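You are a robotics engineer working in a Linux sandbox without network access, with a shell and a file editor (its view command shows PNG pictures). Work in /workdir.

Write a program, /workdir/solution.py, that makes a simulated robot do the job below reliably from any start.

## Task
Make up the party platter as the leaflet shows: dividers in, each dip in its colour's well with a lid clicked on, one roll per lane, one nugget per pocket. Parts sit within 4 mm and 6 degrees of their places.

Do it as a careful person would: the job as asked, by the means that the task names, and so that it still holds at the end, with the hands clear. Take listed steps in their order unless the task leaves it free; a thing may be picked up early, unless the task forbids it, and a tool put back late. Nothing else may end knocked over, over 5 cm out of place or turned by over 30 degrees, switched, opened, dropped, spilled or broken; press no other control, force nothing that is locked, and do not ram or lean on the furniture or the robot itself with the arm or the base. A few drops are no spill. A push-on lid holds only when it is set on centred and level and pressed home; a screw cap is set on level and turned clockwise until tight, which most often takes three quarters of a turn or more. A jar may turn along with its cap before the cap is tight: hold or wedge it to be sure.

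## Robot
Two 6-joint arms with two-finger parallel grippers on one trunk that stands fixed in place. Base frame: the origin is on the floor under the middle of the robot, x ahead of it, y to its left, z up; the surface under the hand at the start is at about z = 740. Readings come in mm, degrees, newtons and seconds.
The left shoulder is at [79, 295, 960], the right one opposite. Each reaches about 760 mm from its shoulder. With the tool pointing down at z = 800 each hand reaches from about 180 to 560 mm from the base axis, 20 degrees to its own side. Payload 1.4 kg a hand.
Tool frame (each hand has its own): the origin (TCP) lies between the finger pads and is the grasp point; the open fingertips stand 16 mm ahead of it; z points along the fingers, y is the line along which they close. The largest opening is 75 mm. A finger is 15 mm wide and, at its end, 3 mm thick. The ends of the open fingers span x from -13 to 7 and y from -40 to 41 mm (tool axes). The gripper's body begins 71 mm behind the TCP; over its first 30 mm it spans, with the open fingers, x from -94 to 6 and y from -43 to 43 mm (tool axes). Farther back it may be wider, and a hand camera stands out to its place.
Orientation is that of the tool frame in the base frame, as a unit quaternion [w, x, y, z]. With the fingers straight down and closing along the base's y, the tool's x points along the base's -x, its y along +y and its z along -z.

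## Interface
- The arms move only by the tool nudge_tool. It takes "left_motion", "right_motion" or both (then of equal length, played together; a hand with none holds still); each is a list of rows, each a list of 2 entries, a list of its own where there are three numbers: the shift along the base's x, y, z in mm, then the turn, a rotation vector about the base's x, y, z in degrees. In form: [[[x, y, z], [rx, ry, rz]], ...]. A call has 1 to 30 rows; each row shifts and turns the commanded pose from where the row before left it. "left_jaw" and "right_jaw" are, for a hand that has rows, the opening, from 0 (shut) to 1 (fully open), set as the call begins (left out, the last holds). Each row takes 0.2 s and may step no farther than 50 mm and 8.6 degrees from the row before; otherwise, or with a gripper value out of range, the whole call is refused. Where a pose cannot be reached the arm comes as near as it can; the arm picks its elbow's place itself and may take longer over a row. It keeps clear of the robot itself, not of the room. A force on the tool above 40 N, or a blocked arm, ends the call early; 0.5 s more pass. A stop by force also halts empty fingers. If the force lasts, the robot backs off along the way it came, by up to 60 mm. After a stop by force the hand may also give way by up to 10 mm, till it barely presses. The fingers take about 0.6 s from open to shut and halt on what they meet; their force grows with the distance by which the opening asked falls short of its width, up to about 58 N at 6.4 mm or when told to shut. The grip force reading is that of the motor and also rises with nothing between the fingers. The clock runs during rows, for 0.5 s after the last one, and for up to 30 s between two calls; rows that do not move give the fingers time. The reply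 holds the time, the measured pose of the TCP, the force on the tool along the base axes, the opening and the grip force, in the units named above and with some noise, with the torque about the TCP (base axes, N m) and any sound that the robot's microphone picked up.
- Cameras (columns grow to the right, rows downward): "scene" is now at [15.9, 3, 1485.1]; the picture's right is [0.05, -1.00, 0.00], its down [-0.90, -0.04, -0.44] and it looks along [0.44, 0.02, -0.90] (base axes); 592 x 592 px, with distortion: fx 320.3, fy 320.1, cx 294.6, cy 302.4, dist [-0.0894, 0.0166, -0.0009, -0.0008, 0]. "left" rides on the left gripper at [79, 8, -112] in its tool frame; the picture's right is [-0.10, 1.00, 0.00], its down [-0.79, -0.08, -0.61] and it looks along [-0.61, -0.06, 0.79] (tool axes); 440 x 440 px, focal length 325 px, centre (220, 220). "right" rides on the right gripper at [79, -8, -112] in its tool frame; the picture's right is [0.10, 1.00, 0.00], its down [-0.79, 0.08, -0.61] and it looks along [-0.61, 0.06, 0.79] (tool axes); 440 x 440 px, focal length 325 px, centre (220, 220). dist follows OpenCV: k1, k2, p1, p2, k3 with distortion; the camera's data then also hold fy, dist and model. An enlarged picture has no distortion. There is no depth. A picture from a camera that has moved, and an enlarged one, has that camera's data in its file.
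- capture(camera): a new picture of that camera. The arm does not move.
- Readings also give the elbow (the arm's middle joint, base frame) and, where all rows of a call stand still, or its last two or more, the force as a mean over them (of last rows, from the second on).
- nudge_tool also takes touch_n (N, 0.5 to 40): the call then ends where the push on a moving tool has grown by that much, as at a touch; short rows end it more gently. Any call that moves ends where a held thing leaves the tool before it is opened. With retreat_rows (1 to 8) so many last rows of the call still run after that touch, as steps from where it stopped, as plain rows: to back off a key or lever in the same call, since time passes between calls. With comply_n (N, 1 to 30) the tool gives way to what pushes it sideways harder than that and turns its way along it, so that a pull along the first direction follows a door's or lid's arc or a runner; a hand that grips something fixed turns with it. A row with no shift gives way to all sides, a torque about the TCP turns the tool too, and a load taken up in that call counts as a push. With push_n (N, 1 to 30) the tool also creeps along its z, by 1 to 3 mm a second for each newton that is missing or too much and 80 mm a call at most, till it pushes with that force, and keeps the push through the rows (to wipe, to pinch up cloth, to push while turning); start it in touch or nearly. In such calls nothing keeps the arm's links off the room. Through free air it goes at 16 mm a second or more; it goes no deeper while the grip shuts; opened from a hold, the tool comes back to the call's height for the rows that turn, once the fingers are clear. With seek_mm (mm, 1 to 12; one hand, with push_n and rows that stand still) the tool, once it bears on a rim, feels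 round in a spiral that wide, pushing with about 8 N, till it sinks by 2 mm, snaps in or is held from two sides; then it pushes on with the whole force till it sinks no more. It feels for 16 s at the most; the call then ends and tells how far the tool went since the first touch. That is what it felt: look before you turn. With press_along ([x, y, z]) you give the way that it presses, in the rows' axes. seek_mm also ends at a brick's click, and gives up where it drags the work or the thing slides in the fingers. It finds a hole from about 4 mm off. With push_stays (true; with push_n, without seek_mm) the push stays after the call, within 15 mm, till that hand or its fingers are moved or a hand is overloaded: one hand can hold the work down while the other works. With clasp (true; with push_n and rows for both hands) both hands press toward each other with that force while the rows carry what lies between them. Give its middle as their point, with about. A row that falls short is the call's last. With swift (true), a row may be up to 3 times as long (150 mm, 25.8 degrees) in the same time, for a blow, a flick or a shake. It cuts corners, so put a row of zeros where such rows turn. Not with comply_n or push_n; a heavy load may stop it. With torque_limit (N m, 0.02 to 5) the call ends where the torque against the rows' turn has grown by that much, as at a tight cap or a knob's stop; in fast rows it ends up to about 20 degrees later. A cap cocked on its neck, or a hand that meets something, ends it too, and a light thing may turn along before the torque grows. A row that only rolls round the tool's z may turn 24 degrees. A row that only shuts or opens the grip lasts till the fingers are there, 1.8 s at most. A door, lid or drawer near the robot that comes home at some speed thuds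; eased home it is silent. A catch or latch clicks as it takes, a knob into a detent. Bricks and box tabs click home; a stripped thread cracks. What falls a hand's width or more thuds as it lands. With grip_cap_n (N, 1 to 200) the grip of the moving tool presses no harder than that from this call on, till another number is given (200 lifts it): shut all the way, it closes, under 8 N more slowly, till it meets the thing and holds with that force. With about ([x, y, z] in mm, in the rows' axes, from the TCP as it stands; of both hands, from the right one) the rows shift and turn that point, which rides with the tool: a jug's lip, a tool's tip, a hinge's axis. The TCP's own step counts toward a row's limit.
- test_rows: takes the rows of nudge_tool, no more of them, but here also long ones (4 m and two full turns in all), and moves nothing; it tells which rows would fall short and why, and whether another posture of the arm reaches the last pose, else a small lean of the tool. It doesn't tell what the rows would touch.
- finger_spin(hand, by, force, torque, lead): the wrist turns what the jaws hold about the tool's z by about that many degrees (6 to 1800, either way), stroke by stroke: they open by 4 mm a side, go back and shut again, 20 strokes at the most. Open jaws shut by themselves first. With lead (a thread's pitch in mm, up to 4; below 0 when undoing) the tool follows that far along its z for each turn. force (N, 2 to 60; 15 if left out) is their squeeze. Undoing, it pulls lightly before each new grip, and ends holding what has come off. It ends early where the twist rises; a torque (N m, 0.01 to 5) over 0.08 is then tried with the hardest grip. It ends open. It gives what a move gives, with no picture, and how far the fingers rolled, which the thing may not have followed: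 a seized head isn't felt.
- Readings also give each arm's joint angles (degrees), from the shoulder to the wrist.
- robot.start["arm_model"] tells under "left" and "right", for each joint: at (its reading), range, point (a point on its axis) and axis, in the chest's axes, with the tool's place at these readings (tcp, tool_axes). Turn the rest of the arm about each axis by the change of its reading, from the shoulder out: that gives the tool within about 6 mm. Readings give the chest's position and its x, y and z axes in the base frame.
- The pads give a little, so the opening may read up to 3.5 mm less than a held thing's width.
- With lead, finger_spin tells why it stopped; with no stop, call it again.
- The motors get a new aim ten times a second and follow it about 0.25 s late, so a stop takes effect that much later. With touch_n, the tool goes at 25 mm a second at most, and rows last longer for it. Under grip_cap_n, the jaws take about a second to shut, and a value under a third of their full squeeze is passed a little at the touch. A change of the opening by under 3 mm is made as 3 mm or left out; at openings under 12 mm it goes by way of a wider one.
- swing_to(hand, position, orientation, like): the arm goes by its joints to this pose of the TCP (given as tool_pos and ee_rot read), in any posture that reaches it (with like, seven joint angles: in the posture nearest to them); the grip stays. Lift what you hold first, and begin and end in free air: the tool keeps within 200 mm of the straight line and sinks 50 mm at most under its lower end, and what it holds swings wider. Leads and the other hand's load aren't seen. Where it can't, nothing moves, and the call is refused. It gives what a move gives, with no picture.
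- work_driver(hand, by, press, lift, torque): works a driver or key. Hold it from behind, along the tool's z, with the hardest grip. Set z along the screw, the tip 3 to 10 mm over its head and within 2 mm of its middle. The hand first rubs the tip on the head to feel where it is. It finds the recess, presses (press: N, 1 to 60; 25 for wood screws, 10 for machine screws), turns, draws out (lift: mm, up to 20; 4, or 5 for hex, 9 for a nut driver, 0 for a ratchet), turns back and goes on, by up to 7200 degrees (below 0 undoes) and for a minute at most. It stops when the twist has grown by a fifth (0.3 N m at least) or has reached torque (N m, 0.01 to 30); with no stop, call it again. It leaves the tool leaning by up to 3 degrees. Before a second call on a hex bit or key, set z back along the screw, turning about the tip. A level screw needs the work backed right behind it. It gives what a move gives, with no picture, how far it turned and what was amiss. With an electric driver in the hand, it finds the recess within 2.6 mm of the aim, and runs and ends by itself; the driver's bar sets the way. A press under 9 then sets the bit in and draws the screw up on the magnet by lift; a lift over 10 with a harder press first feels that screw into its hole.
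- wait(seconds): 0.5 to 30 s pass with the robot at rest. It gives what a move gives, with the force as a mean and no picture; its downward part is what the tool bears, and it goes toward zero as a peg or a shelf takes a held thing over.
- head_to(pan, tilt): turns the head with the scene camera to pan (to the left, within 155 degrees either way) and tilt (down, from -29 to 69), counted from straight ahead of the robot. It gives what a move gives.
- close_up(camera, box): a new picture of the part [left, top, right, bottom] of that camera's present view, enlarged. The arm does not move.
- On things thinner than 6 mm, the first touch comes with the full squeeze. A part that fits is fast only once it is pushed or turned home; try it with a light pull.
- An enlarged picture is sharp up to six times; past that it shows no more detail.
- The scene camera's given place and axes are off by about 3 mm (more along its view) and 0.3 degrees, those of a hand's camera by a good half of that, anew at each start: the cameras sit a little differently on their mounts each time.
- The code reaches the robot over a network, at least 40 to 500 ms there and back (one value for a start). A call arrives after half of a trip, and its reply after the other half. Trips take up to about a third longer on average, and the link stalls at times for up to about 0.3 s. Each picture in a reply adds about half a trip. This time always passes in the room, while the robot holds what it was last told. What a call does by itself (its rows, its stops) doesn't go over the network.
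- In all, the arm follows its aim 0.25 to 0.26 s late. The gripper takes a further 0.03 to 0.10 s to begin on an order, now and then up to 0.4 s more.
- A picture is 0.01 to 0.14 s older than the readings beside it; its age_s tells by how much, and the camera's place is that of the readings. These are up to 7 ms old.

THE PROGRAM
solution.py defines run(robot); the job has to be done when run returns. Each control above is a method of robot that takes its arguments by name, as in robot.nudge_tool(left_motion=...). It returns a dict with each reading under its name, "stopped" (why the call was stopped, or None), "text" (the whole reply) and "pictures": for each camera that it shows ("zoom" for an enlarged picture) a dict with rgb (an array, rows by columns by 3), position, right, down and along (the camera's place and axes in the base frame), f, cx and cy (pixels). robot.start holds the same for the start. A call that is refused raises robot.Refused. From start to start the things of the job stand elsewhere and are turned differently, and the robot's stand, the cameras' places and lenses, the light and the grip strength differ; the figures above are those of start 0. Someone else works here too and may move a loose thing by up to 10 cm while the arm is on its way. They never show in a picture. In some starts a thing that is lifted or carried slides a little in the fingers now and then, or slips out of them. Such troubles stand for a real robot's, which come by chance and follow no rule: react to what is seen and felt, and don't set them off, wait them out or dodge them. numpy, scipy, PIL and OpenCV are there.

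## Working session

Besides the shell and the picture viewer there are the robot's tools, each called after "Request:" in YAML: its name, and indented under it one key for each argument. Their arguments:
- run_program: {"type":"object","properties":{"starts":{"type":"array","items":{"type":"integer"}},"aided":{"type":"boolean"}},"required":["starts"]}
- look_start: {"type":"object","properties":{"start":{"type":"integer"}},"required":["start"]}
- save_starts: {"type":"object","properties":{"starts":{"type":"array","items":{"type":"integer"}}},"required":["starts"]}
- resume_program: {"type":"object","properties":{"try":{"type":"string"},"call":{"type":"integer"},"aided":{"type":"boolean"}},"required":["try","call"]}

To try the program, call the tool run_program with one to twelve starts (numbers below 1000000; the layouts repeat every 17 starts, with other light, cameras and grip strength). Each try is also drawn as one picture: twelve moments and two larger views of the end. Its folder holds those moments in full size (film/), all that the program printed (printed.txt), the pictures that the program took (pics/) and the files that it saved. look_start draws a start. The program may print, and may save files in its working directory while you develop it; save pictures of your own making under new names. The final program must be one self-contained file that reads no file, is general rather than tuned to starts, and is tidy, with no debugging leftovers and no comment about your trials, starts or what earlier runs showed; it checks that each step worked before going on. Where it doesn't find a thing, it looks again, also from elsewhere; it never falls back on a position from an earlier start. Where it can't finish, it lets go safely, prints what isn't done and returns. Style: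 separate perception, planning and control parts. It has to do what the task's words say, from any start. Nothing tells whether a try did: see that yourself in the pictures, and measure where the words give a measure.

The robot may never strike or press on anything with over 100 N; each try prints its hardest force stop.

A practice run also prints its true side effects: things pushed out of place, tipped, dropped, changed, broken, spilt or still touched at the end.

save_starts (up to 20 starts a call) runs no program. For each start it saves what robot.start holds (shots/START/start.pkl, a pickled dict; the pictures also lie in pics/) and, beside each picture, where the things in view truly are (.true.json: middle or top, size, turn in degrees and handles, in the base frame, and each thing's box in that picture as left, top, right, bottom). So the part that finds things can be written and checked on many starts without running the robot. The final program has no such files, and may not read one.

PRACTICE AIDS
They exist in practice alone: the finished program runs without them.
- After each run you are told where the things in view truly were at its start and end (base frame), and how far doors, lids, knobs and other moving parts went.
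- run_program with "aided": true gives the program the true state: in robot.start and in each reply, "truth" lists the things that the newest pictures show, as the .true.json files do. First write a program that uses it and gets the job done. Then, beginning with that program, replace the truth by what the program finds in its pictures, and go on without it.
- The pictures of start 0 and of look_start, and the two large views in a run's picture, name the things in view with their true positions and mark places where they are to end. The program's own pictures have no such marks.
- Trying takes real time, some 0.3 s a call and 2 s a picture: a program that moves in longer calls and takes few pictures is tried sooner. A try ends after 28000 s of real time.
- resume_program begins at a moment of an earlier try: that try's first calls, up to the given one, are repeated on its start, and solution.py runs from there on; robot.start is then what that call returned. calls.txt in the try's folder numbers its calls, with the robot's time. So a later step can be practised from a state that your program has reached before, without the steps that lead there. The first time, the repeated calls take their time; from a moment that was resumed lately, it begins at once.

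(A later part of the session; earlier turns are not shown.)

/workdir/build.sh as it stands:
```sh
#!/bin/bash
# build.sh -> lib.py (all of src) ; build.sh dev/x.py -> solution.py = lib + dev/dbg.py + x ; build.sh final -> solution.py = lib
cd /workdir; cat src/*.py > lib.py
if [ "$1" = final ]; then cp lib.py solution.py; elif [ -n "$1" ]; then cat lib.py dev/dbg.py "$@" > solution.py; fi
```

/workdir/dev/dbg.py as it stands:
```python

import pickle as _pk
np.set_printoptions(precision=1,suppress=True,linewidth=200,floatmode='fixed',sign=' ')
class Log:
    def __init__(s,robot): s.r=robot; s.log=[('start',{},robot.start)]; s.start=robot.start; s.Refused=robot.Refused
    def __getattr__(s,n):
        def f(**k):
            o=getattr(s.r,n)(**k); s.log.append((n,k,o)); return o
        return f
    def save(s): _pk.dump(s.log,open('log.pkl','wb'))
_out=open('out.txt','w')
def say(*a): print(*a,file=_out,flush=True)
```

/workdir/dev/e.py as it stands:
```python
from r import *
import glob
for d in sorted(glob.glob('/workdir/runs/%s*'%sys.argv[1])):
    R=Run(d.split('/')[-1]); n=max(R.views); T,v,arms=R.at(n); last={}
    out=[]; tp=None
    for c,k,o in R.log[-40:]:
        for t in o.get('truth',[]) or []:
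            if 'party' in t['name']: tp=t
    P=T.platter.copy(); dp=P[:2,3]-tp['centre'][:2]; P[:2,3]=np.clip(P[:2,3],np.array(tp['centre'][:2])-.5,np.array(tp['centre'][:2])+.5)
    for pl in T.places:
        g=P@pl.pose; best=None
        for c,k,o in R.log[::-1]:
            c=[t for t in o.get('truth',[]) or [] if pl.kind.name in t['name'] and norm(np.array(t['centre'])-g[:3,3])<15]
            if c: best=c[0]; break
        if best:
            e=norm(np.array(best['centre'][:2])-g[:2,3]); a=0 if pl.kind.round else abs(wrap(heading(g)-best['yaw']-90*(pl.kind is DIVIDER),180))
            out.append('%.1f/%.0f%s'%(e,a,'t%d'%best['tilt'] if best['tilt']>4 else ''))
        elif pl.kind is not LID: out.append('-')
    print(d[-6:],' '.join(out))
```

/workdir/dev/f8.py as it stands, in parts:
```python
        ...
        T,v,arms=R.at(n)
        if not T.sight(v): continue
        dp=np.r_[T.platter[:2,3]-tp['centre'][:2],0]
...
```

```bash
cd /workdir; cat src/70* src/75* src/80*
```

```text
# ======================================================================================
# Planning: where a hand fits
# ======================================================================================

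CARRY_HEIGHT = TABLE + 60      # above everything that lies on the table
HALF_TABLE = 640.0             # the hands stay within this much to either side of the middle between the boards


def finger_points(shut, opened):
    """Points on both fingers, from the pads at one opening to the backs at a wider one."""
    points = []
    for z in (16, 13, 9, 4, -2, -9, -17, -26, -38, -52, -66):
        back = np.interp(z, (-70, -25, 2, 14, 16), (-70, -42, -16, -7, -4))
        front = np.interp(z, (11, 16), (8, 5))
        thickness = np.interp(z, (-66, -53, -30, -5, 11, 16), (24, 22, 13, 4.6, 3, 2))
        xs = np.linspace(back, front, 5)
        points += [(x, side * y, z) for x in xs for side in (-1, 1) for y in (shut / 2 + 1, opened / 2 + thickness)]
    return np.array(points)


CAMERA_POINTS = np.vstack([lathe((15, -21), (26, -5), (24, 12)), [(0, 0, -26)]])[:, ::-1] * [-1, 1, 1] + [86, 0, -129]
BODY_POINTS = np.vstack([surface((-98, -52, -104), (10, 52, -68), 14), CAMERA_POINTS,
                         lathe((38, -125), (55, -150), (75, -175), (70, -220)) - [WRIST_TO_TCP[0], 0, 0]])


def hand_points(shut, opened):
    return np.vstack([finger_points(shut, opened), BODY_POINTS])


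def guarded_points(gap):
    """The edges of the boxes around a hand that the robot keeps clear of its own body."""
    boxes = [((-9, 7), gap / 2 + 3.3, (-20, 16)), ((-52, 6.5), gap / 2 + 13.8, (-51, -22)),
             ((-85, 6), gap / 2 + 24, (-68, -51)), ((-94, 6), 43, (-101, -71))]
    edges = [combinations(xs, (-y, y), np.linspace(*zs, 7)).T for xs, y, zs in boxes]
    return np.vstack(edges + [CAMERA_POINTS])


def strain(model, tools, gap):
    """How awkward some tool poses are for an arm; infinite where it cannot take them."""
    q = model.rough_joints(tools)
    slack = np.nan_to_num(np.minimum(q - JOINT_LOW, JOINT_HIGH - q), nan=-1)
    stretch = 6 * ramp(np.nan_to_num(q[..., 2]), 62, JOINT_LOW[2]) ** 2
    cost = np.where(slack.min(-1) > 0, (ramp(slack, 14, 0) ** 2).sum(-1) + stretch, np.inf)
    near = np.isfinite(cost) & (tools[..., 0, 3] < PLATE_HIGH[0] + 200)
    points = apply(forward(model.hand, q[near]), guarded_points(gap))
    from_plate = np.linalg.norm(np.maximum(np.maximum(PLATE_LOW - points, points - PLATE_HIGH), 0), axis=-1)
    from_arm = np.linalg.norm((points - shoulder(model.hand))[..., :2], axis=-1) - 62
    room = np.minimum(from_plate, from_arm).min(-1, initial=np.inf)
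    cost[near] += np.where(room > 7.5, ramp(room, 20, 7.5) ** 2, np.inf)
    return cost


class Room:
    """A map of how high things reach, in cells of one mm."""
    LOW, HIGH = np.array([60, -760]), np.array([1000, 760])

    def __init__(self, table, without=None):
        self.cells = np.full(self.HIGH - self.LOW, TABLE, np.float32)
        self.widened = {}
        for board in table.boards:
            self.add(apply(board, box((*-BOARD_HALF, 0), (*BOARD_HALF, BOARD))))
        middle = np.mean([board[1, 3] for board in table.boards])
        for side in (-1, 1):
            self.fence(middle + side * HALF_TABLE, side)
        for clip in table.clips:
            self.add(apply(clip, CLIP_RAIL))
        self.add_relief(table.platter, block([*PLATTER_HALF, 0]), platter_relief)
        self.add_relief(table.leaflet, LEAFLET, lambda points: np.interp(points[..., 0], *LEAFLET[:3, ::2].T, 0, 0)
                        * (abs(points[..., 1]) < LEAFLET[:, 1].max()))
        for part in table.parts:
            if part is not without:
                self.add(part.corners)

    def window(self, points):
        low, high = (np.clip(v[:2], self.LOW, self.HIGH).astype(int) for v in (points.min(0) - 2, points.max(0) + 3))
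        (a, b), (c, d) = low - self.LOW, high - self.LOW
        return self.cells[a:c, b:d], low, high

    def add(self, corners):
        cells, low, _ = self.window(corners)
        if cells.size:
            body = np.zeros(cells.shape, np.float32)
            outline = cv2.convexHull((corners[:, 1::-1] - low[::-1]).astype(np.float32))[:, 0]
            fill(body, outline, float(corners[:, 2].max()))
            np.maximum(cells, body, out=cells)

    def fence(self, y, side):
        """Bars everything to one side of a line."""
        self.cells[:, (np.arange(self.LOW[1], self.HIGH[1]) - y) * side > 0] = 2 * TABLE

    def add_relief(self, pose, corners, relief):
        cells, low, high = self.window(apply(pose, corners))
        points = apply(inverse(pose), ground_grid(low + 0.5, high, TABLE, 1))
        np.maximum(cells, TABLE + relief(points).astype(np.float32), out=cells)

    def height(self, points, margin):
        """The highest thing within a margin of each point."""
        if margin not in self.widened:
            disc = cv2.getStructuringElement(cv2.MORPH_ELLIPSE if margin < 6 else cv2.MORPH_RECT, (2 * margin + 1,) * 2)
            self.widened[margin] = cv2.dilate(self.cells, disc)
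        at = (np.clip(points[..., :2], self.LOW, self.HIGH - 1) - self.LOW).astype(int)
        return self.widened[margin][at[..., 0], at[..., 1]]

    def clearance(self, poses, points, margin):
        """How far a body stays above everything, at each of some poses."""
        points = apply(poses, points)
        return (points[..., 2] - self.height(points, margin)).min(-1)


def way_out(tool):
    """The line along which open fingers come and go: upward, clear of the plate, and along their pads."""
    closing = tool[..., :3, 1]
    wish = UP + [0.6, 0, 0] * ramp(apply(tool, [[0, 0, FINGER_TIP]])[..., 0] - PLATE_HIGH[0], 45, 20)
    return unit(wish - closing * (closing * wish).sum(-1, keepdims=True))


def hovering(tool, foot):
    """The pose on the way out at which a part's foot has risen to the carrying height."""
    way = way_out(tool)
    return shifted(tool, way * np.maximum(CARRY_HEIGHT - foot, 30) / way[..., 2:])


def route(model, room, start, end, points, gap):
    """Joint angles that lead from one posture to another with the hand's points in free air."""
    ends = model.rough_pose(np.array([start, end]))
    count = int(max(norm(difference(*ends)[:3]) / 22, abs(end - start).max() / 5)) + 3
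    t = np.linspace(0, 1, count)[:, None]
    direct = model.rough_pose(start + (end - start) * t)
    lowest = apply(direct, points)[..., 2].min(1, keepdims=True)
    floor, bulge = min(lowest[0, 0], lowest[-1, 0]), np.minimum(1.4 * np.sin(np.pi * t), 1)
    inward = (shoulder(model.hand) + [290, 0, 0] - direct[:, :3, 3]) * [1, 1, 0]
    for rise, pull in ((0, 0), (0, 0.15), (35, 0), (35, 0.3), (90, 0), (90, 0.4), (90, 0.8), (160, 0.8)):
        tools = shifted(direct, UP * np.maximum(floor + rise * bulge - lowest, 0) + pull * bulge * inward)
        if np.isfinite(strain(model, tools[1:-1], gap)).all():
            clearance = room.clearance(tools, points, 12)
            if clearance.min() >= min(6, clearance[0], clearance[-1]):
                return model.rough_joints(tools)[1:]
    return None


def lookout(model, room, target, yaw, tilt=0.0, distance=280.0):
    """A tool pose, as near to the wish as may be, from which the hand's camera sees a point past the fingers."""
    turn, nod, lean, farther = combinations(range(-60, 61, 10), range(-40, 31, 10), (-20, 0, 20), (-0.25, 0, 0.25, 0.5))
    R = pointing(yaw + turn, tilt + nod, lean)
    ahead = model.mount[:3, 3] + np.outer(distance * (1 + farther), model.mount[:3, :3] @ [0, -0.17, 1])
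    tools = frame(target - (R @ ahead[..., None])[..., 0], R)
    cost = (turn / 30) ** 2 + (nod / 25) ** 2 + (lean / 20) ** 2 + (farther / 0.25) ** 2 + 2 * strain(model, tools, FULL_GAP)
    points = hand_points(FULL_GAP, FULL_GAP)
    cost[(room.clearance(tools, points, 25) < 20) | (apply(tools, points)[..., 2].min(1) < CARRY_HEIGHT)] = np.inf
    return tools[cost.argmin()] if np.isfinite(cost.min()) else None


# ======================================================================================
# Planning: grips and moves
# ======================================================================================

class Grips:
    """The ways to hold a kind of part: tool poses in the part's frame, with a cost and a width each.

    The tool's axis passes through the part at a level above its middle and some way along it,
    and the fingertips reach a depth beyond that point.
    """

    def __init__(self, kind, levels, depths, yaws, tilts, leans=(0,), alongs=(0,), best_tilt=0):
        yaw, tilt, lean, along, level, depth = combinations(yaws, tilts, leans, alongs, levels, depths)
        R = pointing(yaw, tilt, lean)
        self.tools = frame(np.c_[along, 0 * along, level] + R[:, :, 2] * (depth - FINGER_TIP)[:, None], R)
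        self.widths = np.ptp(R[:, :, 1] @ kind.hull.T, axis=1)
        skew = 0 if kind.round else abs(wrap(yaw, 180))
        self.costs = (((tilt - best_tilt) / 25) ** 2 + (lean / 11) ** 2 + (along / (0.35 * kind.half[0])) ** 2
                      + 3 * (1 - depth / depths[0]) ** 2 + level - levels[0] + np.minimum(skew / 8, 8))


class Rakes:
    """The ways to draw a part along: tool poses in its frame at which the shut fingers slant down over its edge."""
    STANDOFF = 6.5

    def __init__(self, kind, yaws):
        yaw, tilt, lean, side, overlap, pull = combinations(yaws, range(-45, 46, 15), (40, 46, 51, 56), (-1, 1),
                                                            range(7, 23, 3), (60, 36))
        R = pointing(yaw, tilt, lean * side)
        back = R[:, :, 1] * side[:, None]
        way, edge = -unit(back * [1, 1, 0]), kind.hull[(back @ kind.hull.T).argmax(1)]
        touch = way * (way * edge).sum(1, keepdims=True) + UP * edge
        self.tools = frame(touch + back * self.STANDOFF + R[:, :, 2] * (overlap - FINGER_TIP)[:, None], R)
        self.pulls = way * pull[:, None]
        self.costs = (tilt / 30) ** 2 + (lean - 40) / 16 + (22 - overlap) / 3 + (60 - pull) / 10


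ALL_ROUND = range(0, 360, 15)
RAKES = {ROLL: Rakes(ROLL, (0, 180)), NUGGET: Rakes(NUGGET, ALL_ROUND)}
GRIPS = {
    DIVIDER: Grips(DIVIDER, (9,), (10, 6), (0, 180), range(-20, 41, 5), alongs=range(-60, 61, 15), best_tilt=15),
    CUP: Grips(CUP, (13,), (11, 8), ALL_ROUND, range(-20, 46, 5)),
    LID: Grips(LID, (1.5,), (4, 3, 2), ALL_ROUND, range(-20, 36, 5)),
    ROLL: Grips(ROLL, (0,), (7, 5, 3, 1), (0, 180), range(-30, 41, 10), range(-42, 43, 6), range(-30, 31, 15)),
    NUGGET: Grips(NUGGET, (0, 3), (7, 5, 3, 0, -3), ALL_ROUND, (*range(-30, 31, 10), 36, 42, 46, 49, 52),
                  (-20, -14, -7, 0, 7, 14, 20)),
}

# Each: how much wider than the part the fingers open, the margins beside and under them, and what that costs.
PICK_OPENINGS = ((15, 4, 1.8, 0.0), (9, 2, 1.8, 0.7), (5.5, 1, 0.5, 2.5), (6, 1, -1, 8.0))
RELEASE_OPENINGS = ((9, 3, 2.2, 0.0), (5.5, 2, 2.2, 0.3), (5, 1, 1, 1.8))
STAYING_SHUT = ((0, 4, 3, 0.0), (0, 1, 1, 4.0))


@dataclass
class Move:
    """One pick and place, or one pull with shut fingers."""
    part: Part
    hand: str
    grip: np.ndarray           # the tool in the part's frame
    width: float               # of the part between the fingers; none for a pull
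    pick_gap: float
    release_gap: float
    goal: np.ndarray           # where the part is let go
    cost: float
    place: Place = None        # none for a stop on the way

    def rate(self, model, room, pose, openings):
        (cost,), (gap,) = rate_grips(model, room, self.part.kind, pose, self.grip[None], np.array([self.width]), openings)
        return cost, gap


def rate_grips(model, room, kind, pose, grips, widths, openings):
    """For some grips on a part at a pose: what it costs to use each, and how wide to open."""
    if not len(grips):
        return widths, widths
    tools, foot = pose @ grips, apply(pose, kind.hull)[..., 2].min()
    above = hovering(tools, foot)
    between = [shifted(tools, (above - tools)[:, :3, 3] * share) for share in (0.3, 0.6)]
    effort = strain(model, tools, widths.max() + 6)
    for stop in (above, *between):
        able = np.isfinite(effort)
        effort[able] = np.maximum(effort[able], strain(model, stop[able], widths.max() + 6))
    costs, gaps = np.full(len(tools), np.inf), np.zeros(len(tools))
    for width, (wider, margin, headroom, price) in itertools.product(np.unique(widths.round()), openings):
        left = np.flatnonzero(np.isfinite(effort) & np.isinf(costs) & (widths.round() == width))
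        gap = np.clip(width + wider, 14, FULL_GAP) if wider else 0
        for stop in (tools, *between):
            left = left[room.clearance(stop[left], hand_points(width, gap), margin) > headroom]
        costs[left], gaps[left] = effort[left] + price, gap
    return costs, gaps


class Planner:
    """Chooses the next move toward filling some places."""
    EASY, AWKWARD, RELAY = 5.0, 8.0, 2.0
    TIERS = 0, 1, 2.5, 5, 8, 12, np.inf

    def __init__(self, table, setbacks=0):
        self.table, self.setbacks = table, setbacks
        self.models = {hand: table.calibration.arm(hand) for hand in SIDE}
        self.rooms, self.known_picks = {}, {}

    def room(self, part):
        if part not in self.rooms:
            self.rooms[part] = Room(self.table, without=part)
        return self.rooms[part]

    def varied(self, costs):
        """After setbacks, other ways get their turn."""
        return costs + np.random.default_rng(self.setbacks).random(len(costs)) * min(0.5 * self.setbacks, 4)

    def picks(self, part, pose, hand, tier):
        """The grips of one range of cost that take a part at a pose, with their costs and openings."""
        key = part, pose.tobytes(), hand, tier
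        if key not in self.known_picks:
            grips = GRIPS[part.kind]
            own = self.varied(grips.costs)
            chosen = np.flatnonzero((own >= tier[0]) & (own < tier[1]))
            costs, gaps = rate_grips(self.models[hand], self.room(part), part.kind, pose,
                                     grips.tools[chosen], grips.widths[chosen], PICK_OPENINGS)
            self.known_picks[key] = chosen, costs + own[chosen], gaps
        return self.known_picks[key]

    def direct(self, part, start, goal, limit=np.inf):
        """The best single move that takes a part from one pose to another for less than a limit."""
        kind, grips, room, best = part.kind, GRIPS[part.kind], self.room(part), None
        for tier, (hand, model) in itertools.product(zip(self.TIERS, self.TIERS[1:]), self.models.items()):
            if tier[0] >= limit:
                break
            chosen, pick_costs, pick_gaps = self.picks(part, start, hand, tier)
            for turn, drop in itertools.product(range(0, 360, 30 if kind.round else 180), (0, 1.5, 3) if kind.food else (0,)):
                able = np.flatnonzero(pick_costs < limit)
                end = shifted(goal @ frame(R=rz(turn)), UP * drop)
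                tools, widths = grips.tools[chosen[able]], grips.widths[chosen[able]]
                costs, gaps = rate_grips(model, room, kind, end, tools, widths, RELEASE_OPENINGS)
                costs += pick_costs[able] + 0.3 * drop + abs(wrap(heading(end) - heading(start))) / 200
                if costs.min(initial=np.inf) < limit:
                    k, limit = costs.argmin(), costs.min()
                    best = Move(part, hand, tools[k], widths[k], pick_gaps[able[k]], gaps[k], end, limit)
        return best

    def stops(self, part):
        """Free, level spots on the boards where a part can be put down on its way, the handiest first."""
        table, kind, room = self.table, part.kind, self.room(part)
        x, y, yaw = combinations(range(250, 480, 25), range(-450, 460, 25), (0, 90))
        spots = frame(np.c_[x, y, 0 * x + TABLE + BOARD + kind.half[2]], table.platter[:3, :3] @ rz(yaw))
        under = apply(spots, surface(-kind.half * [1, 1, 0], kind.half * [1, 1, 0], 8))
        level = (room.height(under, 14) < TABLE + BOARD + 1) & (room.height(under, 0) > TABLE + BOARD - 1)
        spots = spots[level.all(1) & (np.linalg.norm(spots[:, :3, 3] - part.centre, axis=1) > 30)]
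        order = np.linalg.norm(spots[:, :2, 3] - (330, np.sign(part.centre[1]) * 230), axis=1).argsort()
        return list(spots[order[:15:3]]) if kind is not DIVIDER else []

    def relay(self, part, place, limit):
        """The first of several moves that take a part to a place, with the cost of them all."""
        table, goal, best = self.table, self.table.goal(place), None
        pockets = [table.goal(other) for other in table.places_of(part.kind)
                   if part.kind is NUGGET and other is not place and not table.blocker(other)]
        for stop in pockets + self.stops(part):
            first = self.direct(part, part.pose, stop, limit - self.RELAY)
            if first:
                second = self.direct(part, stop, goal, limit - self.RELAY - first.cost)
                first.cost += self.RELAY + (second.cost if second else 40 + norm(stop[:3, 3] - goal[:3, 3]) / 50)
                if first.cost < limit:
                    best, limit = first, first.cost
        return best

    def awkward(self, part):
        """Whether a part lies where no hand gets a sound grip on it."""
        tiers = [tier for tier in zip(self.TIERS, self.TIERS[1:]) if tier[0] < self.AWKWARD]
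        return not any((self.picks(part, part.pose, hand, tier)[1] < self.AWKWARD).any() for tier in tiers for hand in SIDE)

    def rake(self, part):
        """The best pull that brings a piece of food toward where the hands work well."""
        rakes, room, moves = RAKES[part.kind], self.room(part), []
        pulls = rakes.pulls @ part.pose[:3, :3].T * [1, 1, 0]
        swept = apply(part.pose, surface(-part.kind.half, part.kind.half, 10)) + pulls[:, None] * np.linspace(0.25, 1, 4)[:, None, None, None]
        free = room.height(swept, 2).max((0, 2)) < self.table.ground(part.corners).max() + 2
        ends = inverse(part.pose) @ shifted(part.pose @ rakes.tools, pulls)
        for hand, model in self.models.items():
            handy = unit((shoulder(hand) + [300, 0, 0] - part.centre) * [1, 1, 0])
            costs = np.where(free, self.varied(rakes.costs) + 10 * (1 - unit(pulls) @ handy), np.inf)
            for tools in (rakes.tools, ends):
                able = np.isfinite(costs)
                costs[able] += rate_grips(model, room, part.kind, part.pose, tools[able], 0 * costs[able], STAYING_SHUT)[0]
            k = costs.argmin()
            if np.isfinite(costs[k]):
                moves.append(Move(part, hand, rakes.tools[k], 0, 0, 0, shifted(part.pose, pulls[k]), costs[k]))
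        return min(moves, key=lambda move: move.cost, default=None)

    def aside(self, part):
        return next(filter(None, (self.direct(part, part.pose, stop) for stop in self.stops(part))), None)

    def fill(self, place):
        table, best = self.table, None
        blocker = table.blocker(place)
        if blocker and not table.suits(blocker, place):
            return self.aside(blocker)
        kept = [table.occupant(other) for other in table.places[:table.places.index(place)]]
        parts = [blocker] if blocker else [part for part in table.parts if table.suits(part, place) and part not in kept]
        for part in sorted(parts, key=table.settled):
            if not (best and table.settled(part) and best.cost < self.EASY):
                best = self.direct(part, part.pose, table.goal(place), best.cost if best else np.inf) or best
        if best:
            best.place = place
        for part in parts if not best or best.cost > self.EASY else ():
            best = self.relay(part, place, best.cost if best else np.inf) or best
        for part in [best.part] if best else parts:
            if part.kind in RAKES and not table.on_platter(part.pose) and self.awkward(part):
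                best = self.rake(part) or best
        return best

    def still_reachable(self, move, goal):
        """Whether a move's grip can put its part down at a pose."""
        return np.isfinite(move.rate(self.models[move.hand], self.room(move.part), goal, RELEASE_OPENINGS)[0])

    def still_possible(self, move):
        """Whether a move's grip suits its part as now seen; sets the opening anew."""
        openings = PICK_OPENINGS if move.width else STAYING_SHUT
        cost, move.pick_gap = move.rate(self.models[move.hand], self.room(move.part), move.part.pose, openings)
        return np.isfinite(cost)

    def press(self, lid):
        """The hand and the tool pose that put shut fingertips on the middle of a lid."""
        R = pointing(*combinations(ALL_ROUND, range(-20, 36, 5)))
        lowest = np.c_[np.clip(-R[:, 2, 0] * 30, -4, 5), 0 * R[:, 2, 0], 0 * R[:, 2, 0] + FINGER_TIP]
        tools = frame(lid.centre + UP * LID.half[2] - (R @ lowest[..., None])[..., 0], R)
        costs = {hand: strain(model, tools, 0) + strain(model, hovering(tools, lid.centre[2]), 0) + 10 * (1 + R[:, 2, 2])
                 for hand, model in self.models.items()}
        hand = min(costs, key=lambda hand: costs[hand].min())
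        return hand, tools[costs[hand].argmin()]

    def next_move(self, places):
        return next(filter(None, map(self.fill, places)), None)


# ======================================================================================
# Control: one arm
# ======================================================================================

class Setback(Exception):
    """A step did not go as planned; the job looks again and tries anew."""


class Arm:
    """Moves one arm to true poses, making up for its errors and for the friction in its joints."""
    STILL = [[0.0, 0.0, 0.0], [0.0, 0.0, 0.0]]
    FRICTION = np.array([0.1, 0.3, 0.1, 0.14, 0.15, 0.14])     # how far a joint's aim leads it while it turns
    CHANCE = np.array([0.3, 0.2, 0.55, 0.55, 0.3, 0.3])        # the share of a joint's miss that will not recur
    JAMMED = 4.0

    def __init__(self, robot, hand, calibration):
        self.robot, self.hand, self.calibration = robot, hand, calibration
        self.reply, self.lead, self.heard = robot.start, np.zeros(6), ""

    @property
    def model(self):
        return self.calibration.arm(self.hand)

    @property
    def joints(self):
        """The joints' readings, refined by that of the tool's position, which is finer."""
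        q = np.delete(self.reply[self.hand + "_joint angles"], 2)
        tool, *nudged = forward(self.hand, q + np.vstack([np.zeros(6), np.eye(6) / 10]))[:, :3, 3]
        J = (nudged - tool).T * 10
        return q + J.T @ np.linalg.solve(J @ J.T + 2 * np.eye(3), self.reply[self.hand + "_tool_pos"] - tool)

    @property
    def pose(self):
        return self.model.true_pose(self.joints)

    @property
    def gap(self):
        return float(self.reply[self.hand + "_finger_gap"])

    @property
    def grips(self):
        return self.gap > 1.2 and self.reply[self.hand + "_finger_force"] > 1

    @property
    def clicked(self):
        return "snap" in self.heard or "click" in self.heard

    def call(self, rows, **options):
        try:
            self.reply = self.robot.nudge_tool(**{self.hand + "_motion": rows}, **options)
        except self.robot.Refused as refusal:
            raise Setback(f"a move of the {self.hand} arm was refused: {refusal}") from refusal
        self.heard += str(self.reply.get("heard") or "")

    def send(self, rows, gap=None, **options):
        if gap is not None:
            options[self.hand + "_jaw"] = float(np.clip(gap / FULL_GAP, 0, 1))
        for first in range(0, len(rows), 30):
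            self.call(rows[first:first + 30], **options)
            if self.reply["stopped"] or "out of reach" in self.reply["text"]:
                self.lead = np.zeros(6)
                raise Setback(f"the {self.hand} arm was stopped: {self.reply['stopped'] or 'out of reach'}")

    def follow(self, path, speed, gap=None, rest=2):
        """Takes the arm through a list of joint angles, at most `speed` mm in a row, and lets it come to rest."""
        if np.isnan(path).any():
            raise Setback(f"the {self.hand} arm does not reach")
        q, lead = self.joints, self.lead
        aims = [q + lead]
        for target in path:
            lead = lead + ramp(abs(target - q), 0.03, 0.15) * (self.FRICTION * np.sign(target - q) - lead)
            aims += [q + lead] * (len(aims) == 1 and len(path) > 1) + [target + lead]
            q = target
        poses = [forward(self.hand, aims[0])]
        for a, b in zip(aims, aims[1:]):
            shift, turn = np.linalg.norm(difference(forward(self.hand, b), poses[-1]).reshape(2, 3), axis=1)
            count = int(max(shift, turn * 3, turn * speed / 7, abs(b - a)[2] * 7) / speed) + 1
            poses += list(forward(self.hand, np.linspace(a, b, count + 1)[1:]))
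        rows = [difference(b, a).reshape(2, 3).tolist() for a, b in zip(poses, poses[1:])]
        self.send(rows + [self.STILL] * rest, gap)
        self.lead = lead + self.CHANCE * np.clip(q - self.joints, -1.5, 1.5)

    def line_to(self, goal):
        """The joint angles along a straight line to a pose."""
        model, here = self.model, self.pose
        way = difference(goal, here)
        count = int(max(norm(way[:3]) / 6, norm(way[3:]) / 2)) + 1
        return np.array([model.joints(changed(here, way * k / count)) for k in range(1, count + 1)])

    def glide(self, goal, speed=7.0, rest=2):
        self.follow(self.line_to(goal), speed, rest=rest)

    def above(self, goal, way=UP):
        return float((self.pose - goal)[:3, 3] @ way)

    def back_off(self, goal, rest=2):
        """Rises to a pose, even if the command has sunk far beyond what the tool was pressing on."""
        for _ in range(5):
            self.glide(goal, rest=rest)
            if self.above(goal) > -8:
                return
        raise Setback(f"the {self.hand} hand does not come free")

    def come_down(self, goal, way, entry, points, tolerance):
        """Comes down on a pose in stages, each of which makes up for the miss of the one before.

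        It passes the height `entry` only once some points of the tool are in line within a tolerance,
        and it stops where the tool is held up. Tells whether it got there.
        """
        for height in (15, 9, 5.5, 3.5, 3, 2.5, 2.5, 2.5, 2.5):
            self.glide(shifted(goal, way * (entry + height)), 7 if height > 10 else 3)
            off = np.cross(apply(self.pose, points) - apply(goal, points), way)
            if height < 4 and np.linalg.norm(off, axis=1).max() < tolerance:
                break
        for height in np.linspace(entry, 0, int(entry / 7) + 3)[1:]:
            for _ in range(2):
                self.glide(shifted(goal, way * height), 3)
                if self.above(goal, way) < height + (self.JAMMED if height else 1.5):
                    break
            if self.above(goal, way) > height + self.JAMMED:
                return False
        return True

    def set_gap(self, gap):
        self.send([self.STILL] * 6, gap)

    def shut(self, force, gap):
        self.send([self.STILL] * 9, gap, grip_cap_n=force)

    def push_down(self, force, **options):
        self.call([self.STILL] * 10, push_n=force, press_along=[0, 0, -1], **options)
        self.lead = np.zeros(6)

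    def feel_in(self):
        """Feels round for the opening on whose rim the load stands."""
        self.push_down(9, seek_mm=3.5)
```

```bash
cd /workdir; cat src/85* src/90*
```

```text
# ======================================================================================
# Control: taking, putting and pressing
# ======================================================================================

PARKED = np.array([-38.0, -8, 97, 72, 90, 0])


@dataclass
class Load:
    """A part in a hand."""
    move: Move
    taken: np.ndarray          # the part in the tool's frame, as it was gripped
    held: np.ndarray           # the same, as last seen
    origin: np.ndarray         # where it was taken from
    gap: float
    goal: np.ndarray           # in the frame of the platter, if it lies on that
    attempts: int = 0


class Hands:
    """Carries out single moves, one arm at a time, and checks each against the cameras and the readings."""
    SETTLE = 6                 # rows that it takes a hand to stand quite still
    GROPING = np.array([(0, 0, 0), (1.5, 0, 0), (0, 1.2, 0), (0, -1.2, 0), (-1.5, 0, 0), (0, 0, 0), (3, 0, 0), (-3, 0, 0)])

    def __init__(self, arms, table, cameras):
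        self.arms, self.table, self.cameras = arms, table, cameras
        self.load = None

    def other(self, arm):
        return next(other for other in self.arms.values() if other is not arm)

    # ---- through free air

    def outline(self, arm, gap):
        """Points of a hand and of what it holds, in the tool's frame."""
        points = hand_points(gap, gap)
        if self.load and self.load.move.hand == arm.hand:
            half = self.load.move.part.kind.half
            points = np.vstack([points, apply(self.load.held, surface(-half, half, 20))])
        return points

    def rise(self, arm):
        """Lifts a hand clear of the table; an arm that is nearly straight also draws it in."""
        for _ in range(4):
            tool = arm.pose
            lowest = apply(tool, self.outline(arm, arm.gap))[:, 2].min()
            if lowest > CARRY_HEIGHT - 12:
                return
            inward = unit((shoulder(arm.hand) - tool[:3, 3]) * [1, 1, 0])
            lines = [arm.line_to(shifted(hovering(tool, lowest), inward * pull)) for pull in (0, 15, 40)]
            arm.follow(next((line for line in lines if line[:, 2].min() > min(JOINT_LOW[2], arm.joints[2] - 1)), lines[-1]), 7)
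        raise Setback(f"the {arm.hand} hand does not come free")

    def go(self, arm, q, gap=None):
        if np.isnan(q).any():
            raise Setback(f"the {arm.hand} arm does not reach")
        self.rise(arm)
        room = Room(self.table, without=self.load.move.part if self.load else None)
        widest = max(arm.gap, gap or 0)
        for stops in ([q], [PARKED * [0.3, 1, 1, 1, 1, 1], q]):
            legs = [route(arm.model, room, start, end, self.outline(arm, widest), widest)
                    for start, end in zip([arm.joints, *stops], stops)]
            if all(leg is not None for leg in legs):
                return arm.follow(np.vstack(legs), 25 if self.load else 35, gap, self.SETTLE)
        raise Setback(f"the {arm.hand} arm finds no free way")

    def park(self, arm):
        if abs(arm.joints - PARKED).max() > 4:
            self.go(arm, PARKED)

    def travel(self, arm, tool, gap=None):
        self.park(self.other(arm))
        self.go(arm, arm.model.joints(tool), gap)

    def look_at(self, arm, target, yaw, tilt=0.0, distance=280.0):
        """A view of a point from the hand's camera, if the arm finds a pose for it."""
        tool = lookout(arm.model, Room(self.table), target, yaw, tilt, distance)
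        if tool is not None:
            self.travel(arm, tool, FULL_GAP)
            return self.cameras.capture(arm.hand)

    def watch(self, arm, target):
        """Puts a hand where it sees a point from its own side and leaves room for the other hand there."""
        room, side = Room(self.table), SIDE[arm.hand]
        room.fence(target[1] - side * 100, side)
        tool = lookout(arm.model, room, target + UP * 30, 90 * side, 10, 380)
        self.go(arm, PARKED if tool is None else arm.model.joints(tool), 0)

    # ---- the fingers

    def clear_tips(self, arm, narrowest, widest):
        """Lifts a hand a little if its fingertips would scrape the ground between two openings."""
        tips = np.vstack([finger_points(gap, gap + 2) for gap in np.arange(narrowest, widest + 1, 2)])
        for _ in range(2):
            points = apply(arm.pose, tips)
            lack = 0.8 + (self.table.ground(points) - points[:, 2]).max()
            if lack > 0:
                arm.glide(shifted(arm.pose, UP * min(lack + 0.7, 3)), 3)

    def let_go(self, arm, gap):
        """Opens the fingers; where something holds them back, it eases off and tries a little higher."""
        self.clear_tips(arm, arm.gap, gap)
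        arm.set_gap(gap)
        if arm.gap < gap - 3:
            arm.set_gap(arm.gap - 1)
            arm.glide(shifted(arm.pose, UP * 4), 3)
            arm.set_gap(gap)
        self.load = None

    # ---- taking

    def approach(self, move):
        """Brings the hand over a part and looks at it and its neighbours; tells whether it lies as thought."""
        arm, part, before = self.arms[move.hand], move.part, move.part.pose
        above = hovering(part.pose @ move.grip, part.corners[:, 2].min())
        self.travel(arm, above, move.pick_gap)
        view = self.cameras.capture(arm.hand)
        if view.clear(view.project(part.corners)).mean() < 0.4:
            view = self.look_at(arm, part.centre, 0, -30) or view
            self.travel(arm, above, move.pick_gap)
        if self.table.on_platter(part.pose):
            self.table.sight(view)
        fit = self.table.locate(part, [view], 9)
        if not convincing(part.kind, fit, 0.2):
            raise Setback(f"the {part.kind.name} is not where it was")
        part.pose = fit.pose
        self.check_neighbours(part, view)
        return norm(difference(part.pose, before)[3:]) < 25

    def check_neighbours(self, part, view):
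        doubtful = self.table.review([view], self.table.around(part, 110))
        if doubtful and self.table.review([self.cameras.close_up(part.centre + block([130, 130, 0]))], doubtful):
            raise Setback(f"something near the {part.kind.name} has been moved")

    def take(self, move):
        arm, part, kind = self.arms[move.hand], move.part, move.part.kind
        tool, tips = part.pose @ move.grip, [[0, 0, FINGER_TIP]]
        above = hovering(tool, part.corners[:, 2].min())
        if abs(arm.gap - move.pick_gap) > 2:
            arm.set_gap(move.pick_gap)
        entry = part.corners[:, 2].max() - apply(tool, tips)[0, 2]
        if not arm.come_down(tool, way_out(tool), entry, tips, min((move.pick_gap - move.width) / 2 - 1, 2)):
            raise Setback(f"the fingers do not get down beside the {kind.name}")
        leaning = abs(tool[2, 1]) > 0.3      # then the lower finger leaves the ground as it shuts
        self.clear_tips(arm, move.width - kind.give, move.width if leaning else move.pick_gap)
        try:
            arm.shut(kind.grip_force, move.width - kind.give if kind.give else 0)
            if not (arm.grips and move.width - 8 < arm.gap < move.width + 3):
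                raise Setback(f"the fingers missed the {kind.name}")
        except Setback:
            arm.set_gap(move.pick_gap)
            raise
        planned = inverse(move.grip)
        held = changed(planned, difference(inverse(arm.pose) @ part.pose, planned) * [1, 0, 1, 0, 1, 0])
        goal = inverse(self.table.platter) @ move.goal if self.table.on_platter(move.goal) else None
        self.load = Load(move, held, held, arm.pose @ held, arm.gap, goal)
        arm.back_off(shifted(arm.pose, (above - tool)[:3, 3]))

    def rake(self, move):
        """Draws a part along the table with the backs of the shut fingers."""
        arm, part = self.arms[move.hand], move.part
        tool, pull = part.pose @ move.grip, (move.goal - part.pose)[:3, 3] * [1, 1, 0]
        if not arm.come_down(tool, way_out(tool), 15, [[0, 0, FINGER_TIP]], 1.5):
            raise Setback(f"the fingers do not get down behind the {part.kind.name}")
        arm.glide(shifted(tool, pull), 4)
        part.pose = shifted(part.pose, pull - 4 * unit(pull))
        arm.back_off(hovering(arm.pose, part.corners[:, 2].min()))

    def weigh_up_load(self, views):
        """Measures how the load lies in the hand; tells whether it is still there."""
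        load, part, arm = self.load, self.load.move.part, self.arms[self.load.move.hand]
        tool = views[0].pose @ inverse(arm.model.mount)
        part.pose, kind = tool @ load.held, part.kind
        axes = np.kron(np.eye(2), tool[:3, :3])
        shape = squashed(kind, load.held[1, :3], load.move.width - arm.gap - PAD_GIVE) if kind.give else kind
        masks, doubt = [(view, self.table.hiding(view, part)) for view in views], axes @ IN_HAND[kind] @ axes.T
        fit = fit_part(shape, masks, tool @ load.taken, doubt, part.pose, 7)
        slid = fit_part(shape, masks, fit.pose, 4 * doubt, reach=10)
        if slid.matched > 1.2 * fit.matched and convincing(kind, slid, 0.3):
            fit, load.taken = slid, inverse(tool) @ slid.pose
        if convincing(kind, fit, 0.3):
            part.pose = fit.pose
        load.held = inverse(arm.pose) @ part.pose
        return arm.grips and arm.gap > load.gap - 12

    def check_load(self):
        """Forgets a load that is no longer in the hand."""
        if self.load:
            arm = self.arms[self.load.move.hand]
            arm.call([arm.STILL] * 10)
            if not self.weigh_up_load([self.cameras.capture(arm.hand)]):
                self.table.forget([self.load.move.part])
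                self.load = None

    # ---- putting

    def views_of(self, part, arm, on_platter):
        """A hand's view of a part. It sees too little of a divider: the other cameras add to that."""
        own = self.cameras.capture(arm.hand)
        if not on_platter:
            return [own]
        further = [self.cameras.capture(self.other(arm).hand), self.cameras.platter()] if part.kind is DIVIDER else []
        seen = self.table.sight_all([own, *further])
        if not seen and not self.table.sight(self.cameras.platter()):
            raise Setback("the platter is not where it was")
        return [own] + [view for view in seen if view is not own]

    def lower(self, goal):
        """Brings the load down to a pose; tells whether it got there."""
        kind, arm = self.load.move.part.kind, self.arms[self.load.move.hand]
        tool = goal @ inverse(self.load.held)
        ends = apply(self.load.held, [(x * kind.half[0] * (not kind.round), 0, 0) for x in (-1, 1)])
        arm.come_down(tool, way_out(tool), kind.entry, ends, 0.9 if kind is DIVIDER else 1.3)
        if kind is DIVIDER and arm.JAMMED < arm.above(tool) < RING_TOP - FLOOR + 3:
            arm.feel_in()
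        self.table.calibration.loosen_platter(0.25, 0.06)
        return arm.above(tool) < arm.JAMMED + 3 * kind.food

    def put(self, goal):
        """Sets the load down at a pose and draws the hand back."""
        load, part, arm = self.load, self.load.move.part, self.arms[self.load.move.hand]
        relative, on_platter = inverse(self.table.platter) @ goal, self.table.on_platter(goal)
        tool = goal @ inverse(load.held)
        lift = (hovering(tool, goal[2, 3] - part.kind.half[2]) - tool)[:3, 3]
        if part.kind is DIVIDER and on_platter:
            self.watch(self.other(arm), goal[:3, 3])
        else:
            self.park(self.other(arm))
        self.go(arm, arm.model.joints(shifted(tool, lift)))
        arm.heard = ""
        for aside in np.zeros((3, 3)) if part.kind.food else self.GROPING @ rz(heading(tool)).T:
            part.pose = arm.pose @ load.held
            if not self.weigh_up_load(self.views_of(part, arm, on_platter)):
                raise Setback(f"the {part.kind.name} slipped out")
            goal = self.table.platter @ relative if on_platter else goal
            if self.lower(shifted(goal, aside)):
                break
            arm.back_off(shifted(goal @ inverse(load.held), lift), self.SETTLE)
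        else:
            raise Setback(f"the {part.kind.name} does not go in")
        part.pose = arm.pose @ load.held
        self.let_go(arm, max(load.move.release_gap, arm.gap + 6))
        arm.back_off(shifted(arm.pose, lift), self.SETTLE)

    def check_put(self, move):
        """Sees where a part has come to rest."""
        arm, part, table = self.arms[move.hand], move.part, self.table
        views = self.views_of(part, arm, table.on_platter(part.pose))
        fit = table.locate(part, views, likely=table.resting(CUP, part.pose)[0] if part.kind is CUP else None)
        if not convincing(part.kind, fit, 0.2):
            raise Setback(f"the {part.kind.name} is not where it was put")
        part.pose = fit.pose
        self.check_neighbours(part, views[0])

    def press(self, lid, hand, tool):
        """Presses a lid home with shut fingertips; tells whether it clicked."""
        arm, above = self.arms[hand], hovering(tool, lid.centre[2])
        self.travel(arm, above, 0)
        arm.heard = ""
        arm.come_down(shifted(tool, UP), UP, 2, [[0, 0, FINGER_TIP]], 2)
        for force in (12, 22, 30):
            if not arm.clicked:
                arm.push_down(force)
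        arm.back_off(above)
        self.table.calibration.loosen_platter(0.25, 0.06)
        return arm.clicked

    def leave(self):
        """Sets down whatever is still held, back where it came from, and takes both hands away."""
        if self.load:
            with suppress(Setback):
                self.put(self.load.origin)
        if self.load:
            with suppress(Setback):
                self.set_down_here()
        for arm in self.arms.values():
            with suppress(Setback):
                self.park(arm)

    def set_down_here(self):
        arm = self.arms[self.load.move.hand]
        foot = apply(arm.pose, self.outline(arm, arm.gap))[:, 2].min()
        with suppress(Setback):
            arm.come_down(shifted(arm.pose, UP * (TABLE - foot)), UP, foot - TABLE, [[0, 0, 0]], np.inf)
        self.let_go(arm, self.load.move.pick_gap)


# ======================================================================================
# The job
# ======================================================================================

class Job:
    ALLOWED = np.array([4.0, 6.0])     # mm and degrees off a place
    TRIES_PER_PLACE = 6

    def __init__(self, robot):
        self.calibration = Calibration()
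        self.table = Table(self.calibration)
        self.arms = {hand: Arm(robot, hand, self.calibration) for hand in SIDE}
        self.cameras = Cameras(robot, self.arms, self.table)
        self.hands = Hands(self.arms, self.table, self.cameras)
        self.steps_behind, self.setbacks, self.patience = set(), 0, 30

    # ---- looking

    def find_platter(self):
        """Gives a close view of the platter, after searching the whole table for it if need be."""
        view = self.cameras.platter()
        if self.table.sight(view):
            return view
        old = self.table.platter
        self.calibration.loosen_platter(10, 3, search_platter(self.cameras.overview()))
        self.table.carry_along(old)
        view = self.cameras.platter()
        if not self.table.sight(view):
            raise Setback("the platter is not to be seen")
        return view

    def survey(self):
        """Brings the knowledge of the table up to date, from the scene camera."""
        table = self.table
        for arm in self.arms.values():
            self.hands.park(arm)
        held = self.hands.load and self.hands.load.move.part
        if held:
            held.pose = self.arms[self.hands.load.move.hand].pose @ self.hands.load.held
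        views = [self.find_platter(), *self.cameras.sides()]
        table.forget(table.review(views, [part for part in table.parts if part is not held]))
        for kind in table.missing():
            table.search(kind, views)
        return views

    def search_closely(self, views):
        """Looks for missing parts with the hands' cameras, first where the scene camera sees least."""
        table = self.table
        spots = [(x, board[1, 3] + y) for x in (195, 640, 420) for y in (70, -70) for board in table.boards]
        for x, y in spots + [(x, table.platter[1, 3]) for x in (195, 400)]:
            left = y > table.platter[1, 3]
            if any(kind.food == left for kind in table.missing()) or table.missing() and x == 420:
                arm = self.arms["left" if left else "right"]
                view = self.hands.look_at(arm, np.array([x, y, TABLE + 15]), 0, -30 if x < 300 else 0)
                views += [view] * bool(view)
                for kind in table.missing():
                    table.search(kind, views[-1:])
        for kind in table.missing():
            table.search(kind, views, leniency=0.3)

    def calibrate(self, arm):
        """Learns an arm's errors from views of the platter; they count only if it stayed in place."""
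        for _ in range(3):
            before = copy.deepcopy(vars(self.calibration))
            centre = self.table.platter[:3, 3] + UP * 10
            bearing = np.arctan2(*(centre - shoulder(arm.hand))[1::-1]) / DEG
            views = (self.hands.look_at(arm, centre, bearing + yaw * SIDE[arm.hand], tilt, distance)
                     for yaw, tilt, distance in ((0, 0, 300), (55, 10, 250), (-50, 0, 300), (-10, -20, 300)))
            sights = sum(bool(view) and self.table.sight(view) for view in views)
            self.hands.park(arm)
            if self.table.sight(self.cameras.platter()) and sights >= 3:
                return
            vars(self.calibration).update(before)
            self.survey()
        raise Setback(f"the {arm.hand} camera does not find the platter")

    def get_ready(self):
        table = self.table
        for arm in self.arms.values():
            arm.follow(np.linspace(arm.joints, PARKED, 12)[1:], 35, FULL_GAP)
        overview = self.cameras.overview()
        self.calibration.loosen_platter(10, 3, search_platter(overview))
        table.read_ring_colours(self.find_platter())
        table.boards, table.leaflet = search_furniture(overview, table.platter)
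        for arm in self.arms.values():
            self.calibrate(arm)
        table.boards, table.leaflet = search_furniture(self.cameras.overview(), table.platter)
        table.boards = [refine_outline(view, BOARD_TOP, board) for view, board in zip(self.cameras.sides(), table.boards)]
        self.search_closely(self.survey())
        table.clips = [table.resting(DIVIDER, divider.pose)[0] for divider in table.parts_of(DIVIDER)]

    # ---- doing

    def in_place(self, place, leniency=1.0):
        """Whether a place holds its part: with a good margin at no leniency, just within the allowance at full."""
        part = self.table.occupant(place)
        limits = place.kind.near_enough + leniency * np.maximum(self.ALLOWED - place.kind.near_enough, 0)
        return bool(part) and self.table.suits(part, place) and all(self.table.miss(part, place) < limits)

    def seated(self, place):
        """Less margin will do after some tries, and once the job has gone on to a later step."""
        leniency = max(ramp(place.tries, 2, 5), 0.7 * (place.kind in self.steps_behind))
        return self.in_place(place, leniency) and not place.balked

    def done(self, place):
        return place.clicked if place.kind is LID else self.seated(place)

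    def open_places(self, kind):
        places = self.table.places_of(kind)
        if kind is LID:
            places = [place for place, well in zip(places, self.table.places_of(CUP)) if self.in_place(well)]
        return [place for place in places if not self.done(place) and place.tries < self.TRIES_PER_PLACE]

    def advance(self, places):
        """Does one thing toward filling some places; tells whether there was any."""
        place, planner = places[0], Planner(self.table, self.setbacks)
        if place.kind is LID and self.seated(place):
            lid = self.table.occupant(place)
            place.clicked = self.hands.press(lid, *planner.press(lid))
            place.balked = not place.clicked
            return True
        move = planner.next_move([place for place in places if not self.seated(place)])
        if move and self.hands.approach(move) and Planner(self.table).still_possible(move):
            self.carry_out(move)
        return bool(move)

    def carry_out(self, move):
        if not move.width:
            self.hands.rake(move)
            self.search_closely(self.survey())
        elif move.place and self.seated(move.place) and not move.part.kind.food:
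            move.place.tries += 1
        else:
            self.hands.take(move)
            if move.place:
                move.place.tries += 1
                move.place.balked = False
            self.deliver(move, move.goal)

    def deliver(self, move, goal):
        """Puts the load down; a lid may go home with that already."""
        self.hands.put(goal)
        if move.place and move.part.kind is LID:
            move.place.clicked = self.arms[move.hand].clicked
        self.hands.check_put(move)

    def recover(self, setback):
        print("Trying anew:", setback)
        self.setbacks += 1
        self.hands.check_load()
        views = self.survey()
        if self.hands.load:
            self.unload(self.hands.load)
        else:
            self.search_closely(views)

    def unload(self, load):
        """Takes a load on to its place if it can still get there, or else back."""
        move = load.move
        goal = move.goal if load.goal is None else self.table.platter @ load.goal
        load.attempts += 1
        self.deliver(move, goal if load.attempts < 3 and Planner(self.table).still_reachable(move, goal) else load.origin)

    def do_step(self, kind):
        """Works on the places of one kind until all are filled, or it runs out of tries or of moves."""
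        self.setbacks, setback, idle = 0, None, 0
        for _ in range(6 * kind.count + 8):
            try:
                if setback:
                    self.recover(setback)
                elif not self.open_places(kind):
                    self.survey()
                places, setback = self.open_places(kind), None
                if not places or idle == 3:
                    return
                if not self.advance(places):
                    idle += 1
                    raise Setback(f"no {kind.name} is found that can be put in")
            except Setback as error:
                setback, self.patience = error, self.patience - 1
                if not self.patience:
                    raise

    def work(self):
        self.get_ready()
        for _ in range(3):
            for kind, _ in LEAFLET_STEPS:
                if self.open_places(kind):
                    self.do_step(kind)
                self.steps_behind.add(kind)

    def report(self):
        undone = [place for place in self.table.places
                  if not (self.done(place) or place.kind is not LID and self.in_place(place))]
        for place in undone:
            print(f"Not done: {place.kind.name} {self.table.places_of(place.kind).index(place) + 1}")
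        if not undone:
            print("The platter is made up.")


def run(robot):
    job = Job(robot)
    try:
        job.work()
    except Setback as setback:
        print("Giving up:", setback)
    job.hands.leave()
    job.report()
```

```bash
cd /workdir; ./build.sh; ./build.sh dev/trace.py; cd dev; sed -i "s/        if not T.sight(v): continue/        if what!='scene' and v.camera=='scene': continue\n        if not T.sight(v): continue/" f8.py; timeout 560 python3 f8.py
```

```text
('put', 'old') 58 [-0.06 -0.28 -0.70  0.09  1.09  0.91] [ 0.50  0.85  0.19  0.50  1.92  0.06] rms pitch 2.2
('put', 'new') 58 [-0.04 -0.30 -0.51  0.31 -0.12  0.92] [ 0.57  0.85  0.17  0.56  1.46  0.05] rms pitch 1.5
('held', 'old') 57 [ 0.29 -0.12 -0.20  0.48 -0.34  0.92] [ 0.73  1.09  1.26  0.82  0.89  0.05] rms pitch 1.0
('held', 'new') 57 [ 0.19  0.04  0.02  0.20 -0.45  0.95] [ 0.67  0.90  1.01  0.75  0.61  0.04] rms pitch 0.8
('scene', 'old') 48 [-1.64 -0.20 -0.50  0.38  0.03  0.98] [ 0.75  0.42  0.16  0.44  0.64  0.03] rms pitch 0.6
('scene', 'new') 48 [ 0.08 -0.01 -0.45  0.50  0.28  0.99] [ 0.50  0.37  0.16  0.47  0.63  0.03] rms pitch 0.7
```

```bash
cd /workdir/dev; python3 e.py 027 | cut -c1-220 | head -40; grep -h "Trying anew" ../runs/027*/out.txt ../runs/026*/out.txt | sort | uniq -c
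```

```text
tart19 1.1/0 1.0/0 - - 0.8/0 0.5/1 0.7/0 1.5/1 1.6/0 2.4/1 0.3/1 0.4/2 0.9/0 1.7/1 1.3/2 1.6/0 0.9/3
tart20 0.2/1 0.9/1 - - 0.5/0 1.0/1 2.5/1 1.0/1 0.4/1 2.8/2 0.9/1 1.5/1 2.5/0 1.4/1 1.7/2 1.4/4 1.0/2
tart21 0.4/0 0.5/0 - - 1.0/0 1.5/0 2.6/0 1.1/0 2.5/1 1.3/1 1.3/1 0.9/2 1.3/3 0.9/1 0.5/1 1.1/1 1.0/2
tart23 0.3/0 0.9/0 - - 0.7/0 0.5/0 1.9/0 2.8/1 2.7/1 1.2/1 0.7/1 0.5/0 1.4/1 1.3/1 0.8/1 2.1/2 1.8/0
tart24 0.6/0 1.0/0 - - 0.5/0 0.4/1 1.4/1 0.2/1 1.1/0 0.9/2 2.3/2 2.0/1 1.6/4 0.6/1 2.2/1 1.3/3 0.7/0
tart26 0.5/0 1.8/0 - - 0.8/0 0.8/1 1.3/0 0.6/0 1.2/1 0.6/2 1.7/1 0.9/1 2.7/1 2.2/2 2.6/2 0.8/1 0.8/0
tart27 0.3/0 0.5/0 - - 0.9/0 1.2/0 0.9/1 2.2/1 1.8/0 2.3/1 0.5/1 2.0/4 0.9/2 2.2/2 2.1/3 1.1/1 2.1/1
tart28 0.6/0 0.2/0 - - 1.2/0 3.8/1 1.1/0 1.7/1 1.2/1 1.8/2 1.5/0 2.1/2 1.3/2 2.5/3 1.5/2 2.1/1 2.2/0
tart32 0.5/0 1.0/0 - - 0.7/0 0.5/2 0.9/0 1.4/1 1.0/1 2.5/1 1.7/1 0.8/0 1.6/3 1.7/1 2.2/1 1.6/3 2.1/1
tart34 0.7/0 0.9/0 - - 0.6/0 1.1/1 2.6/1 1.2/0 1.6/0 0.5/1 0.9/1 1.5/0 0.5/3 0.5/3 0.9/1 2.3/1 0.9/0
```

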